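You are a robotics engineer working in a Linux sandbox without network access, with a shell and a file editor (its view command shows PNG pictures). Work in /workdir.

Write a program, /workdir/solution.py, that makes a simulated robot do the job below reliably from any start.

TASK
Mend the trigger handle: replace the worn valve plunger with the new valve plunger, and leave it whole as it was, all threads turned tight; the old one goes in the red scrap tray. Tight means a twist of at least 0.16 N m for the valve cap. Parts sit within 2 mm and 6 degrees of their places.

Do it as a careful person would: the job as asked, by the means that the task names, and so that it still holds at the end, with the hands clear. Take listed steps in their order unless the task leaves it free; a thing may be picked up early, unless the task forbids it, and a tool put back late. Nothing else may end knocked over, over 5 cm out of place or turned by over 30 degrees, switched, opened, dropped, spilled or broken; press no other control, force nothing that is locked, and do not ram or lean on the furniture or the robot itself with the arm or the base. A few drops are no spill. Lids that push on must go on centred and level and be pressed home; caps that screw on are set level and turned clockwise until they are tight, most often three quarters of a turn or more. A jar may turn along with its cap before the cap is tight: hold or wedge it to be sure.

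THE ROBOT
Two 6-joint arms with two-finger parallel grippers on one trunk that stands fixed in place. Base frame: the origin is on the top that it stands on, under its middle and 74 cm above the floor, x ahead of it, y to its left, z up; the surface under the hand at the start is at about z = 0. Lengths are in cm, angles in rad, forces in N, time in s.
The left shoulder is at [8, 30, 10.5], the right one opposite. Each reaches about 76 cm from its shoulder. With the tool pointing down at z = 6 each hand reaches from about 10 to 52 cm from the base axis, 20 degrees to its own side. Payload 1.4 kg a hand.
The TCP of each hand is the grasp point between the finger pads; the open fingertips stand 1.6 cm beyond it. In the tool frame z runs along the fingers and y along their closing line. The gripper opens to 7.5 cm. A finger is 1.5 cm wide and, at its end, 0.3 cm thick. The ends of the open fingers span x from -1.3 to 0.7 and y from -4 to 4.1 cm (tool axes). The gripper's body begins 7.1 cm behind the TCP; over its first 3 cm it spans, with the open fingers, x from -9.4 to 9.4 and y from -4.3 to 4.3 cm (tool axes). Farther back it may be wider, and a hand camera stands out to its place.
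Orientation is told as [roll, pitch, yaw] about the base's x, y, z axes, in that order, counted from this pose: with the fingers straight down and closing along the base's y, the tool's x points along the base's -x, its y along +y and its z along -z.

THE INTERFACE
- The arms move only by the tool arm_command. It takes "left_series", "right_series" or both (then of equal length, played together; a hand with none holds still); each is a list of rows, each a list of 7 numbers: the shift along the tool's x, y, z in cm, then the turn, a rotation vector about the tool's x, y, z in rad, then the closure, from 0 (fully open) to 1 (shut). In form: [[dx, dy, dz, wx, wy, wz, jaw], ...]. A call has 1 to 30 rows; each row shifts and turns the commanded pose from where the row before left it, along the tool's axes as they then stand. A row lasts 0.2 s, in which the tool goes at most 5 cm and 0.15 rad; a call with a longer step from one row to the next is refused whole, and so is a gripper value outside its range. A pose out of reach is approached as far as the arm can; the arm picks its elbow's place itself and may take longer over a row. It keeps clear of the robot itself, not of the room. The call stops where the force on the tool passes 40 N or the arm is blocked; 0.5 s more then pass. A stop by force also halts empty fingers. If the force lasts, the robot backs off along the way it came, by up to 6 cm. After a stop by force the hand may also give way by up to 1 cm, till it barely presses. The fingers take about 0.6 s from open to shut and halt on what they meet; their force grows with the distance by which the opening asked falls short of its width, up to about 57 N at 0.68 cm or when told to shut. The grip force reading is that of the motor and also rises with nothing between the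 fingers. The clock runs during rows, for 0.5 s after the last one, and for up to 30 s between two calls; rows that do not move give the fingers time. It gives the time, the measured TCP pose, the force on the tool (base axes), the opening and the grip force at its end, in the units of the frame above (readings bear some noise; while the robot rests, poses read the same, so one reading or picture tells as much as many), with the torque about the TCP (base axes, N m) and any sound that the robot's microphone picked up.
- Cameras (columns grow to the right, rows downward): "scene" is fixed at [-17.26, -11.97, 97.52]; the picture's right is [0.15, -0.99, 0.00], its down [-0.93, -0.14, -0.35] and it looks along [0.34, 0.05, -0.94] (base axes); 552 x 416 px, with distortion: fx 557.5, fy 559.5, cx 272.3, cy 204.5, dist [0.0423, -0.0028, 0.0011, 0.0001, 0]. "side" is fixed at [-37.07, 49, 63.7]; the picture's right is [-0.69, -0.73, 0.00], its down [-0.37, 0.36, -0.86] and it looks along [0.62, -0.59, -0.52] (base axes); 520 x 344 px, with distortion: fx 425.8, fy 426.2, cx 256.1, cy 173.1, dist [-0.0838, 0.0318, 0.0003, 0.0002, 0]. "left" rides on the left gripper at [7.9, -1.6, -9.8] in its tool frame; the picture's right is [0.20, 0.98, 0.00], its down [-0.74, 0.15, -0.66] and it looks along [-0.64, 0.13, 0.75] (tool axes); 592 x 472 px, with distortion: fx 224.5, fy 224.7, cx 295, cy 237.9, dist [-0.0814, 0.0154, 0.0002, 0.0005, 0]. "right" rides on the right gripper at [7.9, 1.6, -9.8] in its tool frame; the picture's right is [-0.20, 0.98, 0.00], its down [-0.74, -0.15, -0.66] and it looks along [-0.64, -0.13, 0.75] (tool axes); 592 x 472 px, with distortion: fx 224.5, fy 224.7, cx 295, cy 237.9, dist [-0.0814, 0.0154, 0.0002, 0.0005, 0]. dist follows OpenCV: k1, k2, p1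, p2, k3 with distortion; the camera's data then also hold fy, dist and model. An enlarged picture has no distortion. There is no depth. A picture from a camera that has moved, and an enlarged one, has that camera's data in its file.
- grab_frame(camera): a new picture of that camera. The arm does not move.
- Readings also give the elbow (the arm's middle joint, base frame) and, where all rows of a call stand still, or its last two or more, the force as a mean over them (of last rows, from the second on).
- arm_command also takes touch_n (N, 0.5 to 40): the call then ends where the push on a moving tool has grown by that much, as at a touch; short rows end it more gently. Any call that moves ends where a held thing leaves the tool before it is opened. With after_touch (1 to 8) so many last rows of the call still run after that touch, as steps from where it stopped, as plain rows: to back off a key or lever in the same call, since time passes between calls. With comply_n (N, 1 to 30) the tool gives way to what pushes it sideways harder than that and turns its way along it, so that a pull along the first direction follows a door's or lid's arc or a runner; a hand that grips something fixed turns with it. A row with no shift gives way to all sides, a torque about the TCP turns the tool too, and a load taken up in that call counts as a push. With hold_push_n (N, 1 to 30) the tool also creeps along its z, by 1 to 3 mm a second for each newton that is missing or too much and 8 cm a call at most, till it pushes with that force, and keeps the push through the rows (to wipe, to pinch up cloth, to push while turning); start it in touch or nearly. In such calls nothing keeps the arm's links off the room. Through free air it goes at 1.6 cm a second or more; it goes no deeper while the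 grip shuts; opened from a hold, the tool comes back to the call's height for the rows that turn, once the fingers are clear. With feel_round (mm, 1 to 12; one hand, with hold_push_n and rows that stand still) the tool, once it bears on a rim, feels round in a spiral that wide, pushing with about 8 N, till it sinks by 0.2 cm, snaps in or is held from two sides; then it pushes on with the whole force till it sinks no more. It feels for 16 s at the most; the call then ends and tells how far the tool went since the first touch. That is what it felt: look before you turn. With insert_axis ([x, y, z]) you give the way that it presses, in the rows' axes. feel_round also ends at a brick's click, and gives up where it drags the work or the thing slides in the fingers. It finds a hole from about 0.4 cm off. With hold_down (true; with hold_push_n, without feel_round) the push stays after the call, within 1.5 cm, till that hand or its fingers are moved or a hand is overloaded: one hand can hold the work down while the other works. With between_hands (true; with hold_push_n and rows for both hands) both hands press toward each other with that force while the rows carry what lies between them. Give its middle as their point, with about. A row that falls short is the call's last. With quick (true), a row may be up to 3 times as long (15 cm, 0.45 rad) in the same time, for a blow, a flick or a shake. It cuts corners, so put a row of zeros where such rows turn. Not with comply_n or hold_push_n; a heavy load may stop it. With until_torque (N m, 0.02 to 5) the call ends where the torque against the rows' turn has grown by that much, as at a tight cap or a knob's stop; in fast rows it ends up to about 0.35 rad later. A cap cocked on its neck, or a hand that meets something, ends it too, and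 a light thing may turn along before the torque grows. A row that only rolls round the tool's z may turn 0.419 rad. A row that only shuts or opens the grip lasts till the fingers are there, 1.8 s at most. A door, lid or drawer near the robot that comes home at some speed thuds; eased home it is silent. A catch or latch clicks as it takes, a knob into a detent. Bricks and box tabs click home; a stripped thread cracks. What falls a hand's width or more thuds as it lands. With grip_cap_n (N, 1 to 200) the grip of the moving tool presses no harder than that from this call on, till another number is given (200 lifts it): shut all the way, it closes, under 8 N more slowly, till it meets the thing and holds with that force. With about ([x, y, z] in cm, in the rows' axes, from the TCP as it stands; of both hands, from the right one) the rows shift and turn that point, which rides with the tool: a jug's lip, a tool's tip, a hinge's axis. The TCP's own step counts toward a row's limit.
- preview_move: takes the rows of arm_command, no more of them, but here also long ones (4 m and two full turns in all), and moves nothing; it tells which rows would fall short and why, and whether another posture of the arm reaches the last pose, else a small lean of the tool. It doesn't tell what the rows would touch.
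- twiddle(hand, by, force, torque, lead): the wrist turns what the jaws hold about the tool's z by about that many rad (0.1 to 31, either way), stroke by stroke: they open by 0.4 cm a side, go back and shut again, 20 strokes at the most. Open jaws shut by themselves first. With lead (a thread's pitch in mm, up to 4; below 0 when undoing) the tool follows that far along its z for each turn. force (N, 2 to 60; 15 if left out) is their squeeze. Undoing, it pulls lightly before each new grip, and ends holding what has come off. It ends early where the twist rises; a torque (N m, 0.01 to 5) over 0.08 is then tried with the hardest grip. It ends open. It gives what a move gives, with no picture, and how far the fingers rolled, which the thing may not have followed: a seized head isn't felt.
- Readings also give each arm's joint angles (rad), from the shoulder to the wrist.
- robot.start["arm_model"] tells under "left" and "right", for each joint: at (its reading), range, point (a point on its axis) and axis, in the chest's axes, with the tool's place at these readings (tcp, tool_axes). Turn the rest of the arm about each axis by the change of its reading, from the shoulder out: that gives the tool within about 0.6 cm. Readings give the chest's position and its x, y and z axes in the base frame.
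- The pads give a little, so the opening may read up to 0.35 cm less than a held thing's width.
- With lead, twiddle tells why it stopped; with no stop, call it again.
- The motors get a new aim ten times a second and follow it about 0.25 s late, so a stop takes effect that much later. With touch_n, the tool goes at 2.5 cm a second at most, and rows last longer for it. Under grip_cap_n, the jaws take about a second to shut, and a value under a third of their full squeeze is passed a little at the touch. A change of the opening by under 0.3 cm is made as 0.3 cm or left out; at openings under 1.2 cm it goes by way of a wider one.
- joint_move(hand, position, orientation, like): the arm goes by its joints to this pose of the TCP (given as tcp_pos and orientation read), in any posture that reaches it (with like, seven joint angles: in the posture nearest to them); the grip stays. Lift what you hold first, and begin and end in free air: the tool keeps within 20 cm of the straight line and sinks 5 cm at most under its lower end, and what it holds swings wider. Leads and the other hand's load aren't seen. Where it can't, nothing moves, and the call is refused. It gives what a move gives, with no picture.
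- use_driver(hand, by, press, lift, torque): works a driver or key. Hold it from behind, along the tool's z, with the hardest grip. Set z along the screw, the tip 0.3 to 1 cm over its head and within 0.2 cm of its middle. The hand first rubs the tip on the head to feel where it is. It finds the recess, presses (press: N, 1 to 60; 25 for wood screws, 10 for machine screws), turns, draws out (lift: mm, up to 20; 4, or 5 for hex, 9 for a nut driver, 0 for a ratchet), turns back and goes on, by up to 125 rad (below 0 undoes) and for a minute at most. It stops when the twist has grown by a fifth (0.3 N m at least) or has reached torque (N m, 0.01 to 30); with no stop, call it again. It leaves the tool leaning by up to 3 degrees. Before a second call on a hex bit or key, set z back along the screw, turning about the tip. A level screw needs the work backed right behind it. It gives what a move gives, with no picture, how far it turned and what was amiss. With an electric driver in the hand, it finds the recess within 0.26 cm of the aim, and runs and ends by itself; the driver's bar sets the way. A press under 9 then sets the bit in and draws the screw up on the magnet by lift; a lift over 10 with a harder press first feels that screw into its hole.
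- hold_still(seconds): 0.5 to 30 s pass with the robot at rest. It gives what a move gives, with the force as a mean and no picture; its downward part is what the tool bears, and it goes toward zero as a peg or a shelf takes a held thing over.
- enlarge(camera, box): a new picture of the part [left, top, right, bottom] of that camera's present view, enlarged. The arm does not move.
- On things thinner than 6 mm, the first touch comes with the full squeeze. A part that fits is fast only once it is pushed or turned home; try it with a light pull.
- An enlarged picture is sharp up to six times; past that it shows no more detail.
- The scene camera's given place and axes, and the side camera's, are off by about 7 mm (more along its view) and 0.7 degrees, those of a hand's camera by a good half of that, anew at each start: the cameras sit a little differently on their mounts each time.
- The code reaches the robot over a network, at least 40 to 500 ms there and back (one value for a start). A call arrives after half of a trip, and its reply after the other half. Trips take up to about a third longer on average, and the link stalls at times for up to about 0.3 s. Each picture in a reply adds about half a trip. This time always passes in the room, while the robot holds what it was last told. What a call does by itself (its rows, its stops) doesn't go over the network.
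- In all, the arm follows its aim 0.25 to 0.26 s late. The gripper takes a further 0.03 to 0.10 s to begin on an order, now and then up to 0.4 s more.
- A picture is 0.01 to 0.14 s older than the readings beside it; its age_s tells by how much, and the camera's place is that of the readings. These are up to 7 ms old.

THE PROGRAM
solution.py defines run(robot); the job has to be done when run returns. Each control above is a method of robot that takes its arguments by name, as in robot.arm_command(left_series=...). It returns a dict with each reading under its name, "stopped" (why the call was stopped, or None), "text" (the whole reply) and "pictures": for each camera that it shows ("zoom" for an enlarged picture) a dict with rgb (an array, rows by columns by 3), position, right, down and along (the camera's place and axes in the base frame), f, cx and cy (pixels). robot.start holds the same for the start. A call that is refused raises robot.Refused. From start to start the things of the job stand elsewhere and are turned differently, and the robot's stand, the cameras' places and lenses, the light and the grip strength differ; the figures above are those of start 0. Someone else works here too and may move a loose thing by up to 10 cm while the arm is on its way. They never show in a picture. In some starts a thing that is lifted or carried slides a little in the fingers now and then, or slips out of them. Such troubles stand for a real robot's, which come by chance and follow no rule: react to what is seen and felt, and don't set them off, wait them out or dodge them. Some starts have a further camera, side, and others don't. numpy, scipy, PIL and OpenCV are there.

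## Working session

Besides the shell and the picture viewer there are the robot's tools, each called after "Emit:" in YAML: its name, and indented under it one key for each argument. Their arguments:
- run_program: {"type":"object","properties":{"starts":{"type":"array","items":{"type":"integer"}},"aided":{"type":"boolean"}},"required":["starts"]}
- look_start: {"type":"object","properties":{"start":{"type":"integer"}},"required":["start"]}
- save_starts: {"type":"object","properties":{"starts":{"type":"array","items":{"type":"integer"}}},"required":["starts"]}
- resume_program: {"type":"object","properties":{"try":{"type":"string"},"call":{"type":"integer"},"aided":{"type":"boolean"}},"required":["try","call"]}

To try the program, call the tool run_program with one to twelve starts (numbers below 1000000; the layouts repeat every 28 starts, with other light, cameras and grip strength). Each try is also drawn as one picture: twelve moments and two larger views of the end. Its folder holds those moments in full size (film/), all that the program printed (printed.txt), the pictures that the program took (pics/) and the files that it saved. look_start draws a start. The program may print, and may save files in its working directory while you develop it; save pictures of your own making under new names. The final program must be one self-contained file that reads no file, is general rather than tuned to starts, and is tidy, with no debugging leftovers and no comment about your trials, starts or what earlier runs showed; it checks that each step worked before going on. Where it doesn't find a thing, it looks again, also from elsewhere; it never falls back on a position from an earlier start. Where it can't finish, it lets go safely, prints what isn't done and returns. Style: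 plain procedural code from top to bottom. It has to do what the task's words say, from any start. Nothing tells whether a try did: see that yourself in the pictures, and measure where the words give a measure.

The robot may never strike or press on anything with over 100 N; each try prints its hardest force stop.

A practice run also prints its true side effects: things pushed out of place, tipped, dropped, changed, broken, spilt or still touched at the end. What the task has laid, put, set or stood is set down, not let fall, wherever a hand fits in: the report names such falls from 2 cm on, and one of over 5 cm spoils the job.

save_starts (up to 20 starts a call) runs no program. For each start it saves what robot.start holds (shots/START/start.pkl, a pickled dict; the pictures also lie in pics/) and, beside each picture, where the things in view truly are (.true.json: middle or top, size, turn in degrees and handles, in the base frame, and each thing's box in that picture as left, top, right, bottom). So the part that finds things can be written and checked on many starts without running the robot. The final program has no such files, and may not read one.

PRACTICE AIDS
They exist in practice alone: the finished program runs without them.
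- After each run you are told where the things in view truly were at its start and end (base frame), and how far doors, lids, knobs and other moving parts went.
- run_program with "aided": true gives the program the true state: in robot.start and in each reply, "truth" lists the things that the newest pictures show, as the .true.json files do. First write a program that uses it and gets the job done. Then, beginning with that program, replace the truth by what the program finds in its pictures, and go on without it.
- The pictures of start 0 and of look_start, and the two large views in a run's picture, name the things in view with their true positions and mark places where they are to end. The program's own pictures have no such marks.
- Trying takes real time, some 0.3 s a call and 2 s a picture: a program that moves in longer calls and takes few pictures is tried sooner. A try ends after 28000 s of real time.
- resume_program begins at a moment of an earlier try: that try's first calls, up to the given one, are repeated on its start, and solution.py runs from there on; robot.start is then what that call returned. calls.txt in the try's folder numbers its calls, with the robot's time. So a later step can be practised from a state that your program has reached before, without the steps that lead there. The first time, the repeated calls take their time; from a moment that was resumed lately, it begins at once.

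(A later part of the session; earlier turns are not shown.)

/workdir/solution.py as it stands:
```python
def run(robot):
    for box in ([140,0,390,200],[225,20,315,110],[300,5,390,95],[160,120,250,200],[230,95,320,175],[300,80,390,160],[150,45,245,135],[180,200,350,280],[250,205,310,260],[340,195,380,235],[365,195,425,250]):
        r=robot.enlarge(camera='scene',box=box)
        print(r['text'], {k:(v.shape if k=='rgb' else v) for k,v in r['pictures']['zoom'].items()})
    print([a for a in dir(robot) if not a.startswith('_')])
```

Emit:
run_program:
  starts: [6]
  aided: true

```text
start 6: the program ran to its end; ended at 6 s after 11 calls; force stops 0; side effects: none; picture: runs/003_start6/film.png
truly, at the start (base frame, cm): new valve plunger middle [15.1, -6.6, 2.3], turned 76.0 degrees; valve cap middle [14.5, 10.0, 7.6], turned -90.0 degrees; red scrap tray top [19.7, 36.3, 0.4], turned -85.0 degrees; plain trigger housing middle [46.9, -40.9, 2.3], turned -91.0 degrees; returns bench stock tray middle [50.0, -41.0, 2.3], turned -89.0 degrees; plain trigger housing middle [53.1, -40.8, 2.3], turned -86.0 degrees; red scrap tray middle [19.7, 36.3, 1.5], turned -85.0 degrees; leaflet middle [39.0, 4.3, 13.3], turned -83.0 degrees; spares board middle [12.0, -13.5, 0.8], turned -90.0 degrees
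truly, at the end (base frame, cm): new valve plunger middle [15.1, -6.6, 2.3], turned 76.0 degrees; valve cap middle [14.5, 10.0, 7.6], turned -90.0 degrees; red scrap tray top [19.7, 36.3, 0.4], turned -85.0 degrees; plain trigger housing middle [46.9, -40.9, 2.3], turned -91.0 degrees; returns bench stock tray middle [50.0, -41.0, 2.3], turned -89.0 degrees; plain trigger housing middle [53.1, -40.8, 2.3], turned -86.0 degrees; red scrap tray middle [19.7, 36.3, 1.5], turned -85.0 degrees; leaflet middle [39.0, 4.3, 13.3], turned -83.0 degrees; spares board middle [12.0, -13.5, 0.8], turned -90.0 degrees
.4, 'cy': 926.7, 'age_s': 0.114, 'rgb': (417, 552, 3)}
5.23 times; it has an f, cx and cy of its own {'position': array([-15.78,  19.25, 102.35]), 'right': array([-0.2375, -0.9714,  0.    ]), 'down': array([-0.9085,  0.2221, -0.354 ]), 'along': array([ 0.3439, -0.0841, -0.9352]), 'f': 2918.2, 'cx': 627.7, 'cy': 440.5, 'age_s': 0.067, 'rgb': (417, 552, 3)}
5.24 times; it has an f, cx and cy of its own {'position': array([-15.78,  19.25, 102.35]), 'right': array([-0.2375, -0.9714,  0.    ]), 'down': array([-0.9085,  0.2221, -0.354 ]), 'along': array([ 0.3439, -0.0841, -0.9352]), 'f': 2921.2, 'cx': 261.6, 'cy': 571.1, 'age_s': 0.067, 'rgb': (417, 552, 3)}
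5.25 times; it has an f, cx and cy of its own {'position': array([-15.78,  19.25, 102.35]), 'right': array([-0.2375, -0.9714,  0.    ]), 'down': array([-0.9085,  0.2221, -0.354 ]), 'along': array([ 0.3439, -0.0841, -0.9352]), 'f': 2924.2, 'cx': -104.7, 'cy': 649.5, 'age_s': 0.073, 'rgb': (417, 552, 3)}
4.67 times; it has an f, cx and cy of its own {'position': array([-15.78,  19.25, 102.35]), 'right': array([-0.2375, -0.9714,  0.    ]), 'down': array([-0.9085,  0.2221, -0.354 ]), 'along': array([ 0.3439, -0.0841, -0.9352]), 'f': 2602.8, 'cx': 624.1, 'cy': 740.0, 'age_s': 0.049, 'rgb': (417, 552, 3)}
3.25 times; it has an f, cx and cy of its own {'position': array([-15.78,  19.25, 102.35]), 'right': array([-0.2375, -0.9714,  0.    ]), 'down': array([-0.9085,  0.2221, -0.354 ]), 'along': array([ 0.3439, -0.0841, -0.9352]), 'f': 1811.5, 'cx': 299.5, 'cy': 93.6, 'age_s': 0.055, 'rgb': (417, 552, 3)}
7.62 times; it has an f, cx and cy of its own {'position': array([-15.78,  19.25, 102.35]), 'right': array([-0.2375, -0.9714,  0.    ]), 'down': array([-0.9085,  0.2221, -0.354 ]), 'along': array([ 0.3439, -0.0841, -0.9352]), 'f': 4245.4, 'cx': 217.5, 'cy': -3.8, 'age_s': 0.055, 'rgb': (417, 552, 3)}
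10.47 times; it has an f, cx and cy of its own {'position': array([-15.78,  19.25, 102.35]), 'right': array([-0.2375, -0.9714,  0.    ]), 'down': array([-0.9085,  0.2221, -0.354 ]), 'along': array([ 0.3439, -0.0841, -0.9352]), 'f': 5836.4, 'cx': -640.9, 'cy': 99.3, 'age_s': 0.071, 'rgb': (417, 552, 3)}
7.63 times; it has an f, cx and cy of its own {'position': array([-15.78,  19.25, 102.35]), 'right': array([-0.2375, -0.9714,  0.    ]), 'down': array([-0.9085,  0.2221, -0.354 ]), 'along': array([ 0.3439, -0.0841, -0.9352]), 'f': 4251.8, 'cx': -657.3, 'cy': 72.4, 'age_s': 0.067, 'rgb': (417, 552, 3)}
['Refused', 'start']
```

```bash
cd /workdir; ls runs/003_start6 runs/003_start6/*/; cat runs/003_start6/calls.txt; cat > dev/mont.py <<'E'
import sys,cv2,numpy as np
out=sys.argv[1]; cols=int(sys.argv[2]); fs=sys.argv[3:]
ims=[cv2.imread(f) for f in fs]
w=max(i.shape[1] for i in ims); h=max(i.shape[0] for i in ims)
T=[]
for f,i in zip(fs,ims):
    t=np.zeros((h,w,3),np.uint8); t[:i.shape[0],:i.shape[1]]=i
    cv2.putText(t,'/'.join(f.split('/')[-3:]).replace('/pics/',' ').replace('.png',''),(3,14),0,0.45,(0,255,255),1)
    T.append(t)
while len(T)%cols: T.append(np.zeros((h,w,3),np.uint8))
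cv2.imwrite(out,np.vstack([np.hstack(T[i:i+cols]) for i in range(0,len(T),cols)]))
E
python3 dev/mont.py dev/m.png 3 runs/003_start6/pics/*zoom*.png
```

```text
runs/003_start6:
calls.txt
film
film.png
pics
printed.txt
solution.py

runs/003_start6/film/:
00_0s.png
01_0s.png
02_0s.png
03_5s.png
04_5s.png
05_5s.png
06_5s.png
07_5s.png
08_5s.png
09_6s.png
10_6s.png
11_6s.png

runs/003_start6/pics/:
000_left.json
000_left.png
000_right.json
000_right.png
000_scene.json
000_scene.png
000_side.json
000_side.png
001_zoom.json
001_zoom.png
002_zoom.json
002_zoom.png
003_zoom.json
003_zoom.png
004_zoom.json
004_zoom.png
005_zoom.json
005_zoom.png
006_zoom.json
006_zoom.png
007_zoom.json
007_zoom.png
008_zoom.json
008_zoom.png
009_zoom.json
009_zoom.png
010_zoom.json
010_zoom.png
012_zoom.json
012_zoom.png
1 0.2 s enlarge
2 0.8 s enlarge
3 1.4 s enlarge
4 2.0 s enlarge
5 2.6 s enlarge
6 3.1 s enlarge
7 3.6 s enlarge
8 4.2 s enlarge
9 4.8 s enlarge
10 5.3 s enlarge
11 5.9 s enlarge
```

View /workdir/dev/m.png

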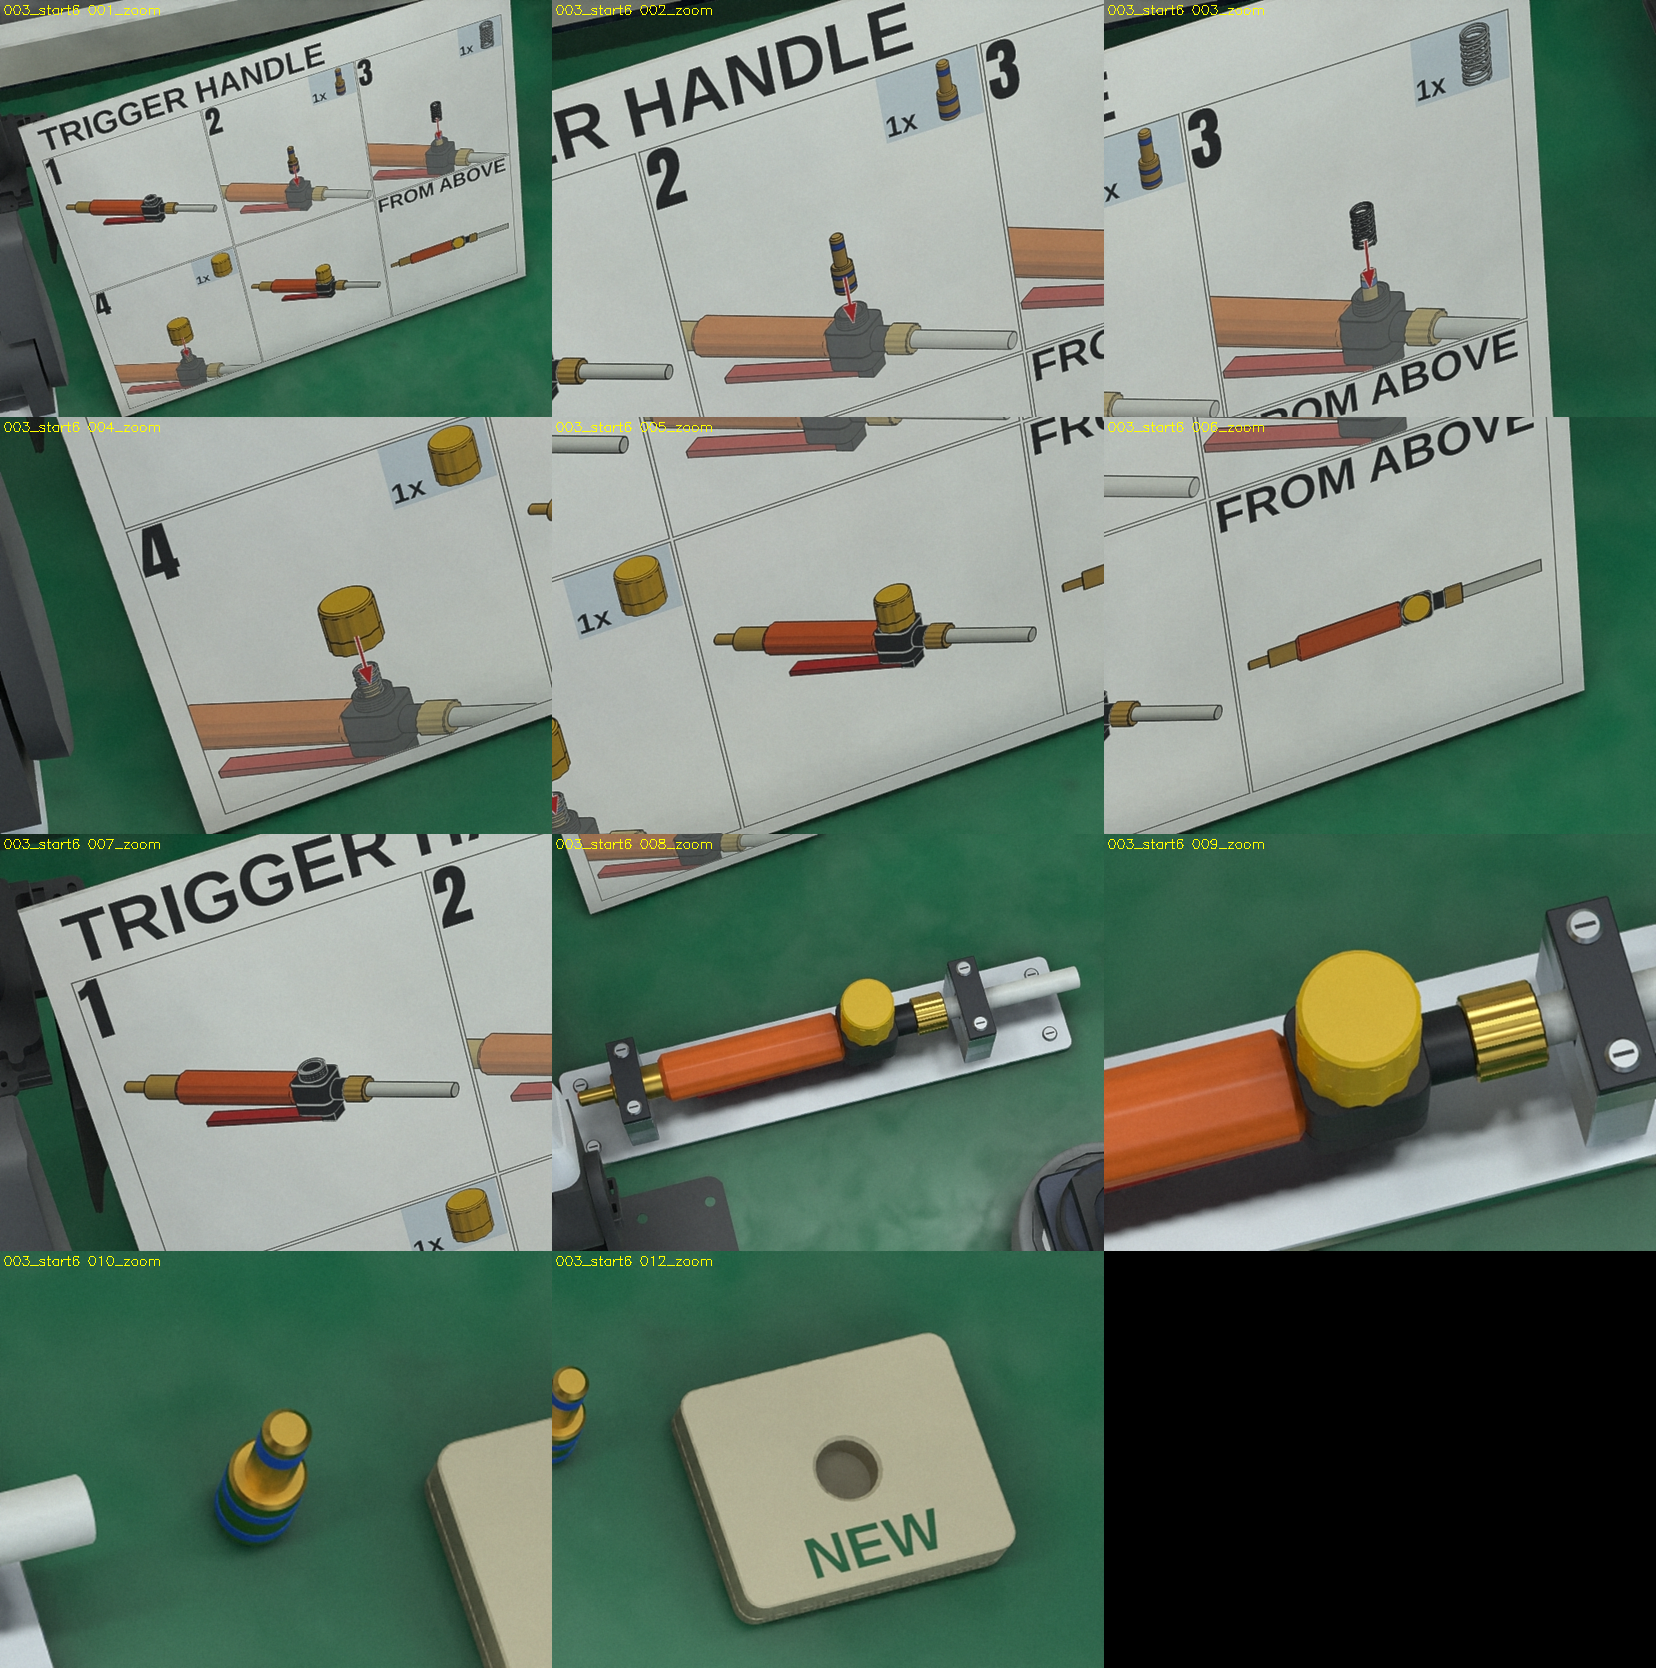

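```bash
cd /workdir
cat > dev/lib0.py <<'E'
import numpy as np, time, pickle
from scipy.spatial.transform import Rotation as Rot
R0=np.diag([-1.,1.,-1.])
def rmat(rpy): return Rot.from_euler('xyz',rpy).as_matrix()@R0
def pose(r,h): return np.array(r[h+'_tcp_pos'],float), rmat(r[h+'_orientation'])
def rows_to(p0,Ra,p1,Rb,jaw,step=3.0,turn=0.12):
    w=Rot.from_matrix(Ra.T@Rb).as_rotvec()
    n=max(1,int(np.ceil(max(np.linalg.norm(p1-p0)/step,np.linalg.norm(w)/turn))))
    rows=[];R=Ra
    for i in range(n):
        rows.append([*map(float,R.T@(p1-p0)/n),*map(float,w/n),jaw])
        R=R@Rot.from_rotvec(w/n).as_matrix()
    return rows
def brief(r,h):
    return f"t={r['clock']} p={r[h+'_tcp_pos']} o={r[h+'_orientation']} F={r[h+'_wrist_force']} T={r[h+'_torque']} gap={r[h+'_finger_gap']} g={r[h+'_gripper_force']} q={r[h+'_joint angles']} stop={r['stopped']} pics={list(r.get('pictures',{}))}"
E
cat dev/lib0.py > solution.py; cat >> solution.py <<'E'
def run(robot):
    import os; print(os.getcwd(), os.listdir('.'))
    h='right'; r=robot.start
    p,R=pose(r,h)
    def go(p1,R1,jaw=0,**k):
        nonlocal p,R
        rows=rows_to(p,R,np.array(p1,float),R1,jaw)
        t=time.time()
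        r=robot.arm_command(**{h+'_series':rows},**k)
        p,R=np.array(p1,float),R1
        print('cmd',np.round(p1,2),len(rows),round(time.time()-t,1),brief(r,h)); return r
    r=go(p,R); print(r['text']); print(r.keys())
    r=go(p,R)
    r=go([24,-27,20],R0); 
    r=go([24,-27,20],R0); 
    r=go([24,-27,20.2],R0); 
    r=go([24,-27,20.4],R0); 
    r=go([24,-27,20.6],R0); 
    Y=rmat([0,0,0.87])
    print(robot.preview_move(right_series=rows_to(p,R,np.array([14.5,-20,16]),Y,0)))
    r=go([14.5,-20,16],Y)
    r=robot.grab_frame(camera='right'); print(r.keys(),r['text'])
    r=go([14.5,-20,12],Y)
    r=robot.grab_frame(camera='right')
    r=robot.enlarge(camera='right',box=[200,100,400,260]); print(r.keys())
    r=robot.grab_frame(camera='scene')
    r=robot.grab_frame(camera='side')
    r=robot.hold_still(seconds=1);print(r['text'])
    print(r.get('truth'))
E
```

```text
(no output)
```

Emit:
run_program:
  starts: [0]
  aided: true

```text
start 0: the program ran to its end; ended at 11 s after 16 calls; force stops 0; side effects: th cap is still touched; picture: runs/004_start0/film.png
truly, at the start (base frame, cm): new valve plunger middle [22.5, -24.8, 2.3], turned 138.0 degrees; valve cap middle [14.5, -20.0, 7.6], turned -90.0 degrees; red scrap tray top [17.3, 8.9, 0.4], turned -115.0 degrees; leaflet middle [40.9, -11.7, 13.3], turned -81.0 degrees; spares board middle [12.0, -43.5, 0.8], turned -90.0 degrees; red scrap tray middle [17.3, 8.9, 1.5], turned -115.0 degrees
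truly, at the end (base frame, cm): new valve plunger middle [22.5, -24.8, 2.3], turned 138.0 degrees; valve cap middle [14.5, -20.0, 7.6], turned -90.0 degrees; red scrap tray top [17.3, 8.9, 0.4], turned -115.0 degrees; spares board middle [12.0, -43.5, 0.8], turned -90.0 degrees; leaflet middle [40.9, -11.7, 13.3], turned -81.0 degrees; red scrap tray middle [17.3, 8.9, 1.5], turned -115.0 degrees
3.3], 'size': [42.0, 19.3, 26.5], 'yaw': -81.0, 'tilt': 0, 'foot_top_z': [0.0, 26.5]}, {'name': 'spares board', 'centre': [12.0, -43.5, 0.8], 'size': [7.2, 6.0, 1.5], 'yaw': -90.0, 'tilt': 0, 'foot_top_z': [0.0, 1.5]}, {'name': 'red scrap tray', 'centre': [17.3, 8.9, 1.5], 'size': [14.0, 10.0, 3.0], 'yaw': -115.0, 'tilt': 0, 'foot_top_z': [0.0, 3.0]}], 'pictures': {}}
cmd [ 14.5 -20.   16. ] 8 1.0 t=8.3 p=[16.11, -20.62, 13.7] o=[0.01, 0.011, 0.843] F=[3.3, 2.1, 3.0] T=[-0.01, 0.06, -0.04] gap=7.49 g=0.0 q=[0.761, -0.337, 0.0, 2.058, 1.431, 1.56, -0.082] stop=None pics=[]
dict_keys(['stopped', 'text', 'taken', 'truth', 'pictures']) taken
cmd [ 14.5 -20.   12. ] 2 0.5 t=9.4 p=[15.7, -20.95, 10.71] o=[0.012, 0.018, 0.848] F=[2.5, 1.4, 12.3] T=[0.09, 0.37, -0.11] gap=7.49 g=0.0 q=[0.764, -0.353, 0.0, 2.189, 1.325, 1.56, -0.084] stop=None pics=[]
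dict_keys(['stopped', 'text', '2.83 times; it has an f, cx and cy of its own', 'truth', 'pictures'])
clock: 11.4
left_tcp_pos: [39.73, 29.34, 11.69]
left_orientation: [-0.014, 0.011, 0.007]
left_wrist_force: [-0.6, 1.1, 0.1]
left_mean force: [-0.03, 0.19, 0.13]
left_torque: [-0.03, -0.03, 0.01]
left_finger_gap: 7.49
left_gripper_force: 0.1
left_joint angles: [0.01, 0.438, 0.0, 1.325, 1.389, 1.557, 0.017]
left_elbow: [19.19, 29.9, 34.41]
right_tcp_pos: [15.71, -20.94, 10.7]
right_orientation: [0.012, 0.016, 0.852]
right_wrist_force: [4.0, 1.3, 13.5]
right_mean force: [3.09, 1.02, 13.2]
right_torque: [0.12, 0.4, -0.11]
right_finger_gap: 7.49
right_gripper_force: 0.0
right_joint angles: [0.764, -0.354, 0.0, 2.189, 1.323, 1.56, -0.086]
right_elbow: [0.79, -34.99, 35.31]
chest position: [-0.0, 0.0, 10.48]
chest axes: [[1.0, 0.0, 0.0001], [0.0, 1.0, -0.0001], [-0.0001, 0.0001, 1.0]]
[{'name': 'new valve plunger', 'centre': [22.5, -24.8, 2.3], 'size': [1.5, 1.5, 4.5], 'yaw': 138.0, 'tilt': 0, 'foot_top_z': [0.0, 4.5]}, {'name': 'valve cap', 'centre': [14.5, -20.0, 7.6], 'size': [3.0, 3.0, 3.2], 'yaw': -90.0, 'tilt': 0, 'foot_top_z': [6.0, 9.2]}, {'name': 'red scrap tray', 'top': [17.3, 8.9, 0.4], 'size': [13.4, 9.4], 'yaw': -115.0}, {'name': 'spares board', 'centre': [12.0, -43.5, 0.8], 'size': [7.2, 6.0, 1.5], 'yaw': -90.0, 'tilt': 0, 'foot_top_z': [0.0, 1.5]}, {'name': 'leaflet', 'centre': [40.9, -11.7, 13.3], 'size': [42.0, 19.3, 26.5], 'yaw': -81.0, 'tilt': 0, 'foot_top_z': [0.0, 26.5]}, {'name': 'red scrap tray', 'centre': [17.3, 8.9, 1.5], 'size': [14.0, 10.0, 3.0], 'yaw': -115.0, 'tilt': 0, 'foot_top_z': [0.0, 3.0]}]
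```

```bash
cd /workdir; cut -c1-330 runs/004_start0/printed.txt | grep -v '^left\|^right\|^chest' | head -24; python3 dev/mont.py dev/m.png 3 $(ls runs/004_start0/pics/*.png | tail -n +5)
```

```text
/workdir/runs/004_start0 ['.link', 'solution.py', 'printed.txt', 'pics']
cmd [ 30.74 -29.43  12.6 ] 1 0.4 t=0.8 p=[30.74, -29.43, 12.6] o=[0.012, 0.004, -0.003] F=[0.0, 0.2, 0.3] T=[-0.02, 0.01, 0.01] gap=7.49 g=0.1 q=[0.012, 0.075, 0.0, 1.745, 1.323, 1.559, 0.016] stop=None pics=[]
clock: 0.8
dict_keys(['stopped', 'text', 'clock', 'left_tcp_pos', 'left_orientation', 'left_wrist_force', 'left_mean force', 'left_torque', 'left_finger_gap', 'left_gripper_force', 'left_joint angles', 'left_elbow', 'right_tcp_pos', 'right_orientation', 'right_wrist_force', 'right_mean force', 'right_torque', 'right_finger_gap', 'right_gri
cmd [ 30.74 -29.43  12.6 ] 1 0.3 t=1.6 p=[30.74, -29.43, 12.6] o=[0.012, 0.004, -0.003] F=[-0.5, 0.3, 0.4] T=[-0.02, 0.02, 0.0] gap=7.49 g=0.2 q=[0.012, 0.075, 0.0, 1.745, 1.323, 1.559, 0.016] stop=None pics=[]
cmd [ 24 -27  20] 4 0.6 t=2.9 p=[25.82, -27.76, 17.21] o=[0.011, 0.01, 0.002] F=[-0.5, -1.8, -3.2] T=[0.05, -0.05, 0.05] gap=7.49 g=0.0 q=[0.086, -0.087, 0.0, 1.723, 1.515, 1.559, 0.084] stop=None pics=[]
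cmd [ 24 -27  20] 1 0.3 t=3.7 p=[25.82, -27.75, 17.22] o=[0.011, 0.01, 0.0] F=[-0.7, -2.1, -3.8] T=[0.06, -0.08, 0.05] gap=7.49 g=0.0 q=[0.086, -0.087, 0.0, 1.723, 1.515, 1.559, 0.084] stop=None pics=[]
cmd [ 24.  -27.   20.2] 1 0.3 t=4.5 p=[25.75, -27.71, 17.26] o=[0.011, 0.012, 0.0] F=[0.1, -2.3, -3.6] T=[0.1, -0.1, 0.07] gap=7.49 g=0.0 q=[0.086, -0.087, 0.0, 1.721, 1.518, 1.559, 0.086] stop=None pics=[]
cmd [ 24.  -27.   20.4] 1 0.3 t=5.3 p=[25.75, -27.7, 17.27] o=[0.011, 0.012, 0.0] F=[-0.5, -2.4, -3.7] T=[0.07, -0.06, 0.04] gap=7.49 g=0.1 q=[0.087, -0.087, 0.0, 1.721, 1.518, 1.559, 0.087] stop=None pics=[]
cmd [ 24.  -27.   20.6] 1 0.5 t=6.0 p=[25.82, -27.7, 17.35] o=[0.012, 0.009, 0.0] F=[0.2, -1.7, -4.2] T=[0.03, -0.08, 0.04] gap=7.49 g=0.1 q=[0.086, -0.087, 0.0, 1.717, 1.518, 1.559, 0.086] stop=None pics=[]
{'stopped': None, 'text': 'every row is in reach', 'every row is in reach': '', 'truth': [{'name': 'new valve plunger', 'centre': [22.5, -24.8, 2.3], 'size': [1.5, 1.5, 4.5], 'yaw': 138.0, 'tilt': 0, 'foot_top_z': [0.0, 4.5]}, {'name': 'valve cap', 'centre': [14.5, -20.0, 7.6], 'size': [3.0, 3.0, 3.2], 'yaw': -90.0, 'tilt': 0, '
cmd [ 14.5 -20.   16. ] 8 1.0 t=8.3 p=[16.11, -20.62, 13.7] o=[0.01, 0.011, 0.843] F=[3.3, 2.1, 3.0] T=[-0.01, 0.06, -0.04] gap=7.49 g=0.0 q=[0.761, -0.337, 0.0, 2.058, 1.431, 1.56, -0.082] stop=None pics=[]
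dict_keys(['stopped', 'text', 'taken', 'truth', 'pictures']) taken
cmd [ 14.5 -20.   12. ] 2 0.5 t=9.4 p=[15.7, -20.95, 10.71] o=[0.012, 0.018, 0.848] F=[2.5, 1.4, 12.3] T=[0.09, 0.37, -0.11] gap=7.49 g=0.0 q=[0.764, -0.353, 0.0, 2.189, 1.325, 1.56, -0.084] stop=None pics=[]
dict_keys(['stopped', 'text', '2.83 times; it has an f, cx and cy of its own', 'truth', 'pictures'])
clock: 11.4
[{'name': 'new valve plunger', 'centre': [22.5, -24.8, 2.3], 'size': [1.5, 1.5, 4.5], 'yaw': 138.0, 'tilt': 0, 'foot_top_z': [0.0, 4.5]}, {'name': 'valve cap', 'centre': [14.5, -20.0, 7.6], 'size': [3.0, 3.0, 3.2], 'yaw': -90.0, 'tilt': 0, 'foot_top_z': [6.0, 9.2]}, {'name': 'red scrap tray', 'top': [17.3, 8.9, 0.4], 'size': [13
```

View /workdir/dev/m.png

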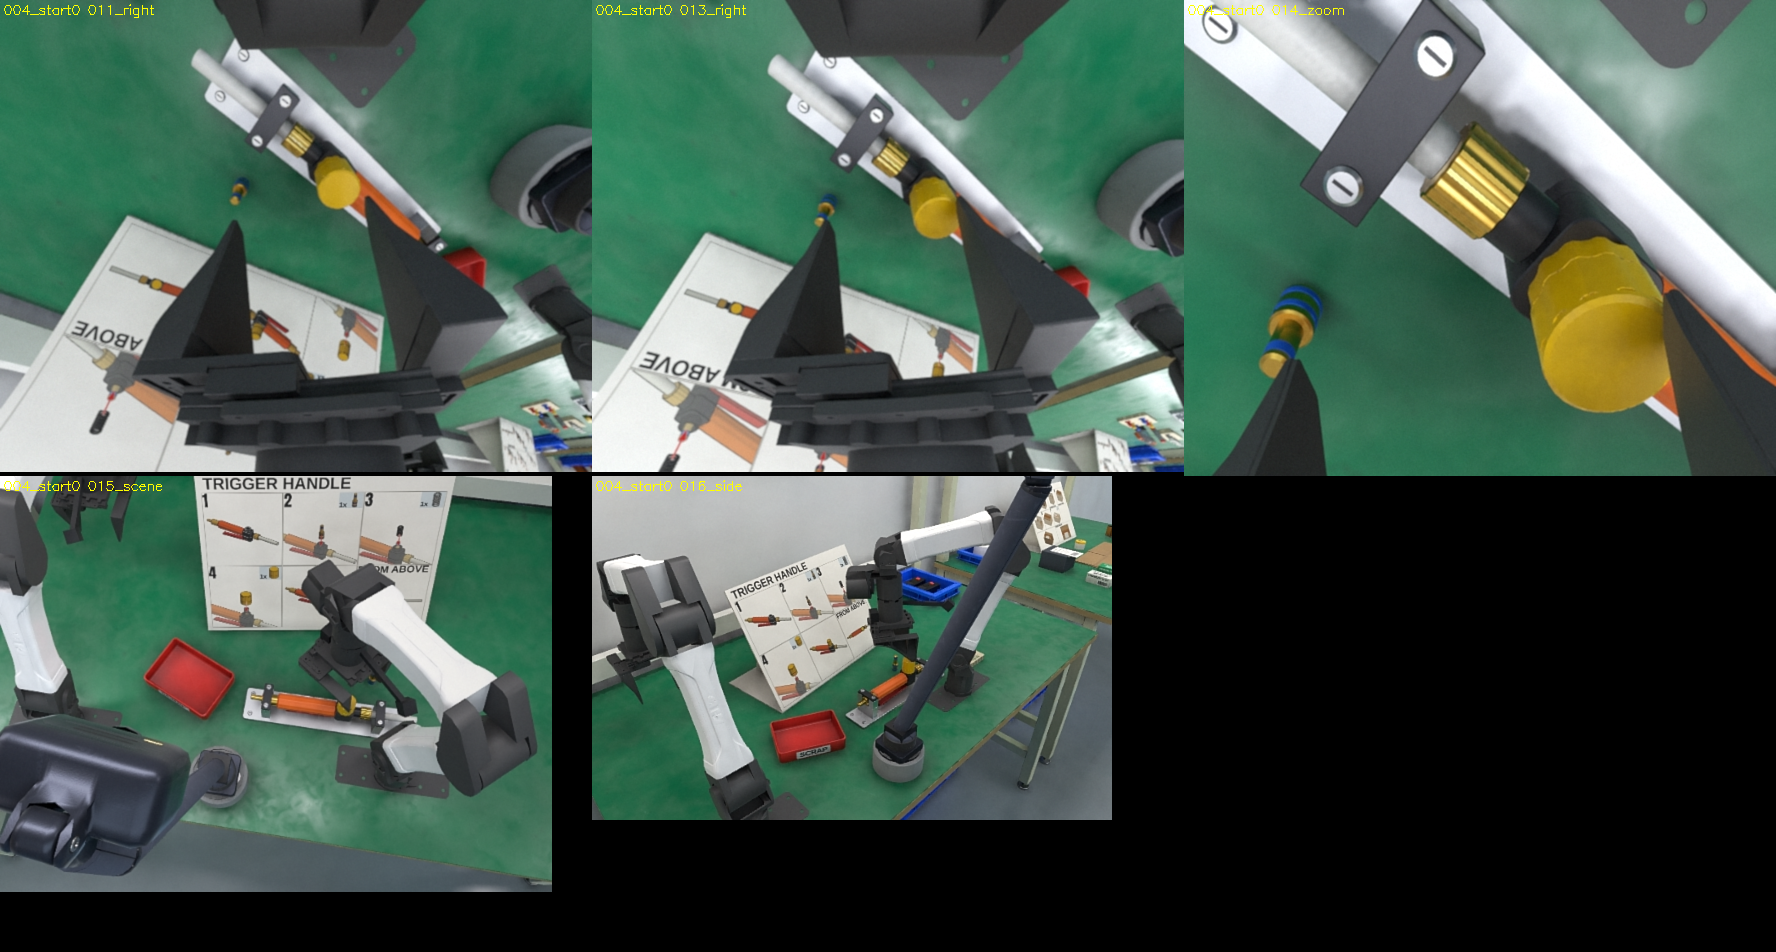

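```bash
cd /workdir; cat > dev/lib0.py <<'E'
import numpy as np, time, pickle, cv2
from scipy.spatial.transform import Rotation as Rot
np.set_printoptions(precision=3,suppress=True,linewidth=200)
R0=np.diag([-1.,1.,-1.])
J=[0,1,3,4,5,6]
def rv(w): return cv2.Rodrigues(np.asarray(w,float))[0]
def lg(R): return Rot.from_matrix(R).as_rotvec()
def rmat(rpy): return Rot.from_euler('xyz',rpy).as_matrix()@R0
def pose(r,h): return np.array(r[h+'_tcp_pos'],float), rmat(r[h+'_orientation'])
def joints(r,h): return np.array(r[h+'_joint angles'])[J]
def model(start,h):
    m=start['arm_model'][h]; c=np.array(start['chest position'])
    ax=np.array(m['axis'])[J]; ax/=np.linalg.norm(ax,axis=1)[:,None]
    u,_,vt=np.linalg.svd(np.array(m['tool_axes']).T)
    return dict(at=np.array(m['at'])[J],rng=np.array(m['range'])[J],pt=np.array(m['point'])[J]+c,ax=ax,tcp=np.array(m['tcp'])+c,R=u@vt)
def fk(M,q,full=False):
    R=np.eye(3);t=np.zeros(3);P=[];A=[]
    for i in range(6):
        P.append(R@M['pt'][i]+t);A.append(R@M['ax'][i])
        Ri=rv(M['ax'][i]*(q[i]-M['at'][i]))
        t=t+R@(M['pt'][i]-Ri@M['pt'][i]);R=R@Ri
    p=R@M['tcp']+t;R=R@M['R']
    return (p,R,np.array(P),np.array(A)) if full else (p,R)
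def jac(M,q):
    p,R,P,A=fk(M,q,True); return np.vstack([np.cross(A,p-P).T,A.T])
def ik(M,p,R,q):
    q=q.copy()
    for _ in range(60):
        p1,R1,P,A=fk(M,q,True)
        e=np.r_[p-p1,20*lg(R@R1.T)]
        if np.linalg.norm(e)<1e-3: break
        Jm=np.vstack([np.cross(A,p1-P).T,20*A.T])
        d=np.linalg.solve(Jm.T@Jm+0.05*np.eye(6),Jm.T@e)
        q+=d*min(1,0.4/np.abs(d).max())
    ok=np.linalg.norm(e)<0.02 and (q>M['rng'][:,0]+0.03).all() and (q<M['rng'][:,1]-0.03).all()
    return q,ok
def down(M,p,rel=0,lean=0):
    a=np.arctan2(p[1]-M['pt'][0][1],p[0]-M['pt'][0][0])
    return rv([0,0,a])@rv([0,-lean,0])@rv([0,0,rel])@R0
def rows_to(p0,Ra,p1,Rb,jaw,step=3.0,turn=0.12):
    w=lg(Ra.T@Rb)
    n=max(1,int(np.ceil(max(np.linalg.norm(p1-p0)/step,np.linalg.norm(w)/turn))))
    rows=[];R=Ra
    for i in range(n):
        rows.append([*map(float,R.T@(p1-p0)/n),*map(float,w/n),float(jaw)])
        R=R@rv(w/n)
    return rows
def brief(r,h):
    return f"t={r['clock']} p={r[h+'_tcp_pos']} o={r[h+'_orientation']} F={r[h+'_wrist_force']} T={r[h+'_torque']} gap={r[h+'_finger_gap']} g={r[h+'_gripper_force']} stop={r['stopped']}"
E
cat > dev/t1.py <<'E'
exec(open('dev/lib0.py').read())
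d=pickle.load(open('shots/0/start.pkl','rb'))
M=model(d,'right')
for q in ([0.086, -0.087, 1.723, 1.515, 1.559, 0.084],[0.764, -0.353, 2.189, 1.325, 1.56, -0.084]):
    p,R=fk(M,np.array(q)); print(p,Rot.from_matrix(R@R0).as_euler('xyz'))
for r in (8,10,13,16,20,25,30,35,40,45,48,50,52,55,58,62):
    out=[]
    for lean in (0,0.2,0.4,0.6,0.8):
        zs=[z for z in np.arange(1,40,1.) if ik(M,np.array([6+r,-30,z]),down(M,[6+r,-30,z],0,lean),M['at'])[1]]
        out.append((int(min(zs)),int(max(zs))) if zs else None)
    print(r,out)
for r in (13,34,45):
  for rel in (-1.8,-1.2,-.6,0,.6,1.2,1.8):
    p=np.array([6+r,-30,9.]);print(r,rel,*ik(M,p,down(M,p,rel),M['at']))
E
python3 dev/t1.py
```

```text
[ 25.818 -27.722  17.196] [0.011 0.01  0.002]
[ 15.691 -20.973  10.684] [0.012 0.018 0.848]
8 [(1, 12), (1, 14), (1, 17), (2, 20), (10, 25)]
10 [(1, 14), (1, 16), (1, 19), (1, 23), (8, 28)]
13 [(1, 15), (1, 18), (1, 21), (1, 26), (3, 31)]
16 [(1, 16), (1, 19), (1, 23), (1, 28), (1, 33)]
20 [(1, 17), (1, 21), (1, 25), (1, 30), (1, 35)]
25 [(1, 17), (1, 21), (1, 26), (1, 31), (1, 37)]
30 [(1, 16), (1, 21), (1, 26), (1, 32), (1, 37)]
35 [(1, 14), (1, 20), (1, 25), (1, 31), (1, 37)]
40 [(1, 10), (1, 17), (1, 24), (1, 30), (1, 36)]
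45 [(1, 4), (1, 13), (1, 20), (1, 27), (1, 33)]
48 [None, (1, 9), (1, 18), (1, 25), (1, 31)]
50 [None, (1, 6), (1, 15), (1, 23), (1, 29)]
52 [None, None, (1, 12), (1, 20), (1, 27)]
55 [None, None, (1, 6), (1, 16), (1, 24)]
58 [None, None, None, (1, 11), (1, 20)]
62 [None, None, None, None, (1, 14)]
13 -1.8 [-0.343 -0.58   2.373  1.349  1.571  1.457] True
13 -1.2 [-0.274 -0.474  2.322  1.293  1.571  0.926] True
13 -0.6 [-0.148 -0.403  2.283  1.261  1.571  0.452] True
13 0 [-0.    -0.378  2.268  1.252  1.571 -0.   ] True
13 0.6 [ 0.148 -0.403  2.283  1.261  1.571 -0.452] True
13 1.2 [ 0.273 -0.474  2.322  1.293  1.571 -0.927] True
13 1.8 [ 0.342 -0.58   2.373  1.349  1.571 -1.458] True
34 -1.8 [-0.129  0.239  1.696  1.207  1.571  1.671] True
34 -1.2 [-0.115  0.336  1.569  1.236  1.571  1.085] True
34 -0.6 [-0.066  0.411  1.466  1.265  1.571  0.534] True
34 0 [-0.     0.438  1.426  1.277  1.571 -0.   ] True
34 0.6 [ 0.066  0.411  1.466  1.265  1.571 -0.534] True
34 1.2 [ 0.115  0.337  1.569  1.236  1.571 -1.085] True
34 1.8 [ 0.129  0.239  1.695  1.207  1.571 -1.671] True
45 -1.8 [-0.097  0.705  1.01   1.427  1.571  1.703] True
45 -1.2 [-0.088  0.868  0.724  1.55   1.571  1.112] False
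45 -0.6 [-0.051  1.155  0.17   1.816  1.571  0.549] False
45 0 [-0.     1.135  0.224  1.783  1.571 -0.   ] False
45 0.6 [ 0.051  1.007  0.472  1.661  1.571 -0.549] False
45 1.2 [ 0.088  0.868  0.723  1.55   1.571 -1.112] False
45 1.8 [ 0.097  0.705  1.009  1.427  1.571 -1.703] True
```

```bash
cd /workdir; cat >> dev/lib0.py <<'E'
class Arm:
    def __init__(s,robot,h):
        s.robot=robot;s.h=h;s.r=robot.start;s.M=model(robot.start,h) if 'arm_model' in robot.start else model(pickle.load(open('/workdir/shots/0/start.pkl','rb')),h)
        s.p,s.R=pose(s.r,h);s.jaw=0;s.log=[]
    def go(s,p1,R1=None,jaw=None,step=3.0,**k):
        p1=np.array(p1,float);R1=s.R if R1 is None else R1
        if jaw is not None: s.jaw=jaw
        q,ok=ik(s.M,p1,R1,joints(s.r,s.h))
        if not ok: print('NOT REACHABLE',p1,q);return None
        rows=rows_to(s.p,s.R,p1,R1,s.jaw,step)
        for i in range(0,len(rows),30): s.r=s.robot.arm_command(**{s.h+'_series':rows[i:i+30]},**k)
        s.p,s.R=p1,R1
        p,R=pose(s.r,s.h)
        if s.r['stopped']: s.p,s.R=p,R
        print('go',p1,'err',p-p1,np.degrees(lg(R@R1.T)),'F',s.r[s.h+'_wrist_force'],'gap',s.r[s.h+'_finger_gap'],s.r['stopped'] or '')
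        return s.r
    def snap(s,cam=None,box=None,tag=''):
        cam=cam or s.h
        pic=s.robot.grab_frame(camera=cam)['pictures'][cam] if box is None else s.robot.enlarge(camera=cam,box=[int(b) for b in box])['pictures']['zoom']
        s.log.append(dict(pic=pic,cam=cam,box=box,tag=tag,r={k:v for k,v in s.r.items() if k!='pictures'},cmd=(s.p,s.R)))
        return pic
    def zoom(s,cam,P,size,tag=''):
        pic=s.robot.start['pictures'][cam] if cam!=s.h else s.snap()
        u=proj(pic,P)[0];w=size*pic['f']/np.linalg.norm(P-pic['position'])/2
        H,W=pic['rgb'].shape[:2];hh=w*H/W
        if not(0<u[0]<W and 0<u[1]<H): return None
        return s.snap(cam,[max(0,u[0]-w),max(0,u[1]-hh),min(W,u[0]+w),min(H,u[1]+hh)],tag)
    def save(s): pickle.dump(s.log,open('log.pkl','wb'))
def camR(pic):
    u,_,vt=np.linalg.svd(np.array([pic['right'],pic['down'],pic['along']]));return u@vt
def proj(pic,P,R=None,c=None):
    R=camR(pic) if R is None else R;c=pic['position'] if c is None else c
    X=(np.atleast_2d(P)-c)@R.T;x=X[:,0]/X[:,2];y=X[:,1]/X[:,2]
    if 'dist' in pic:
        k1,k2,p1,p2,k3=pic['dist'];r2=x*x+y*y;g=1+k1*r2+k2*r2*r2+k3*r2**3
        x,y=x*g+2*p1*x*y+p2*(r2+2*x*x),y*g+p1*(r2+2*y*y)+2*p2*x*y
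    return np.c_[pic['f']*x+pic['cx'],pic.get('fy',pic['f'])*y+pic['cy']]
def rays(pic,uv):
    K=np.array([[pic['f'],0,pic['cx']],[0,pic.get('fy',pic['f']),pic['cy']],[0,0,1]])
    n=cv2.undistortPointsIter(np.array(uv,float).reshape(-1,1,2),K,np.array(pic.get('dist',np.zeros(5)),float),None,None,(1,30,0)).reshape(-1,2)
    return np.c_[n,np.ones(len(n))]@camR(pic)
def onz(pic,uv,z):
    d=rays(pic,uv);return pic['position']+d*((z-pic['position'][2])/d[:,2])[:,None]
def truth(r,name):
    return [t for t in r['truth'] if t['name']==name and 'centre' in t][0]
E
cat dev/lib0.py > solution.py; cat >> solution.py <<'E'
def run(robot):
    t=truth(robot.start,'valve cap');C=np.array(t['centre']);a=np.radians(t['yaw']);ex=np.array([np.cos(a),np.sin(a),0])
    A=Arm(robot,'right' if C[1]<0 else 'left');M=A.M
    b=M['pt'][0]*[1,1,0];rad=(C-b)*[1,1,0];r0=np.linalg.norm(rad);rad/=r0;tan=np.cross([0,0,1],rad)
    def P(dr,dt,z): return C*[1,1,0]+dr*rad+dt*tan+[0,0,z]
    p=A.p.copy();p[2]=15;A.go(p,down(M,p,0,0.2))
    poses=[(0,0,13.5,0,0),(0,0,13.5,.5,0),(0,0,13.5,1,0),(0,0,13.5,1.5,0),(0,0,13.5,1,0),(0,0,13.5,.5,0),(0,0,13.5,0,0),(0,0,13.5,-.5,0),(0,0,13.5,-1,0),(0,0,13.5,-1.5,0),(0,0,13.5,-.7,0),(0,0,13.5,0,0),
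           (2,0,13.5,0,0),(0,0,13.5,0,0),(0,2,13.5,0,0),(0,0,13.5,0,0),(0,-2,13.5,0,0),(0,0,13.5,0,0),(0,0,12.5,0,0),(0,0,13.5,0,.2),(0,0,17,0,.2),(0,0,13.5,0,.4),(2,0,20,0,.4),(0,0,13.5,0,0)]
    if r0>25: poses+=[(-5,0,14,0,0),(-10,0,14,0,0),(-15,0,14,0,0),(-10,10,14,-.7,0),(0,10,13.5,-1.2,0),(8,8,15,-1.2,.3),(6,0,14,0,.2),(0,0,13.5,0,0)]
    for dr,dt,z,rel,lean in poses:
        p=P(dr,dt,z)
        if A.go(p,down(M,p,rel,lean)): 
            A.r=robot.hold_still(seconds=0.5);A.snap(tag=(dr,dt,z,rel,lean))
    p=P(0,12 if C[1]<0 else -12,15) if r0>25 else P(2,-8 if C[1]<0 else 8,16)
    A.go(p,down(M,p,0,0.2))
    for cam in ('scene','side'):
        for d in (-16,-5,0,7):
            A.zoom(cam,C*[1,1,.5]+d*ex,20)
    A.save()
E
```

```text
(no output)
```

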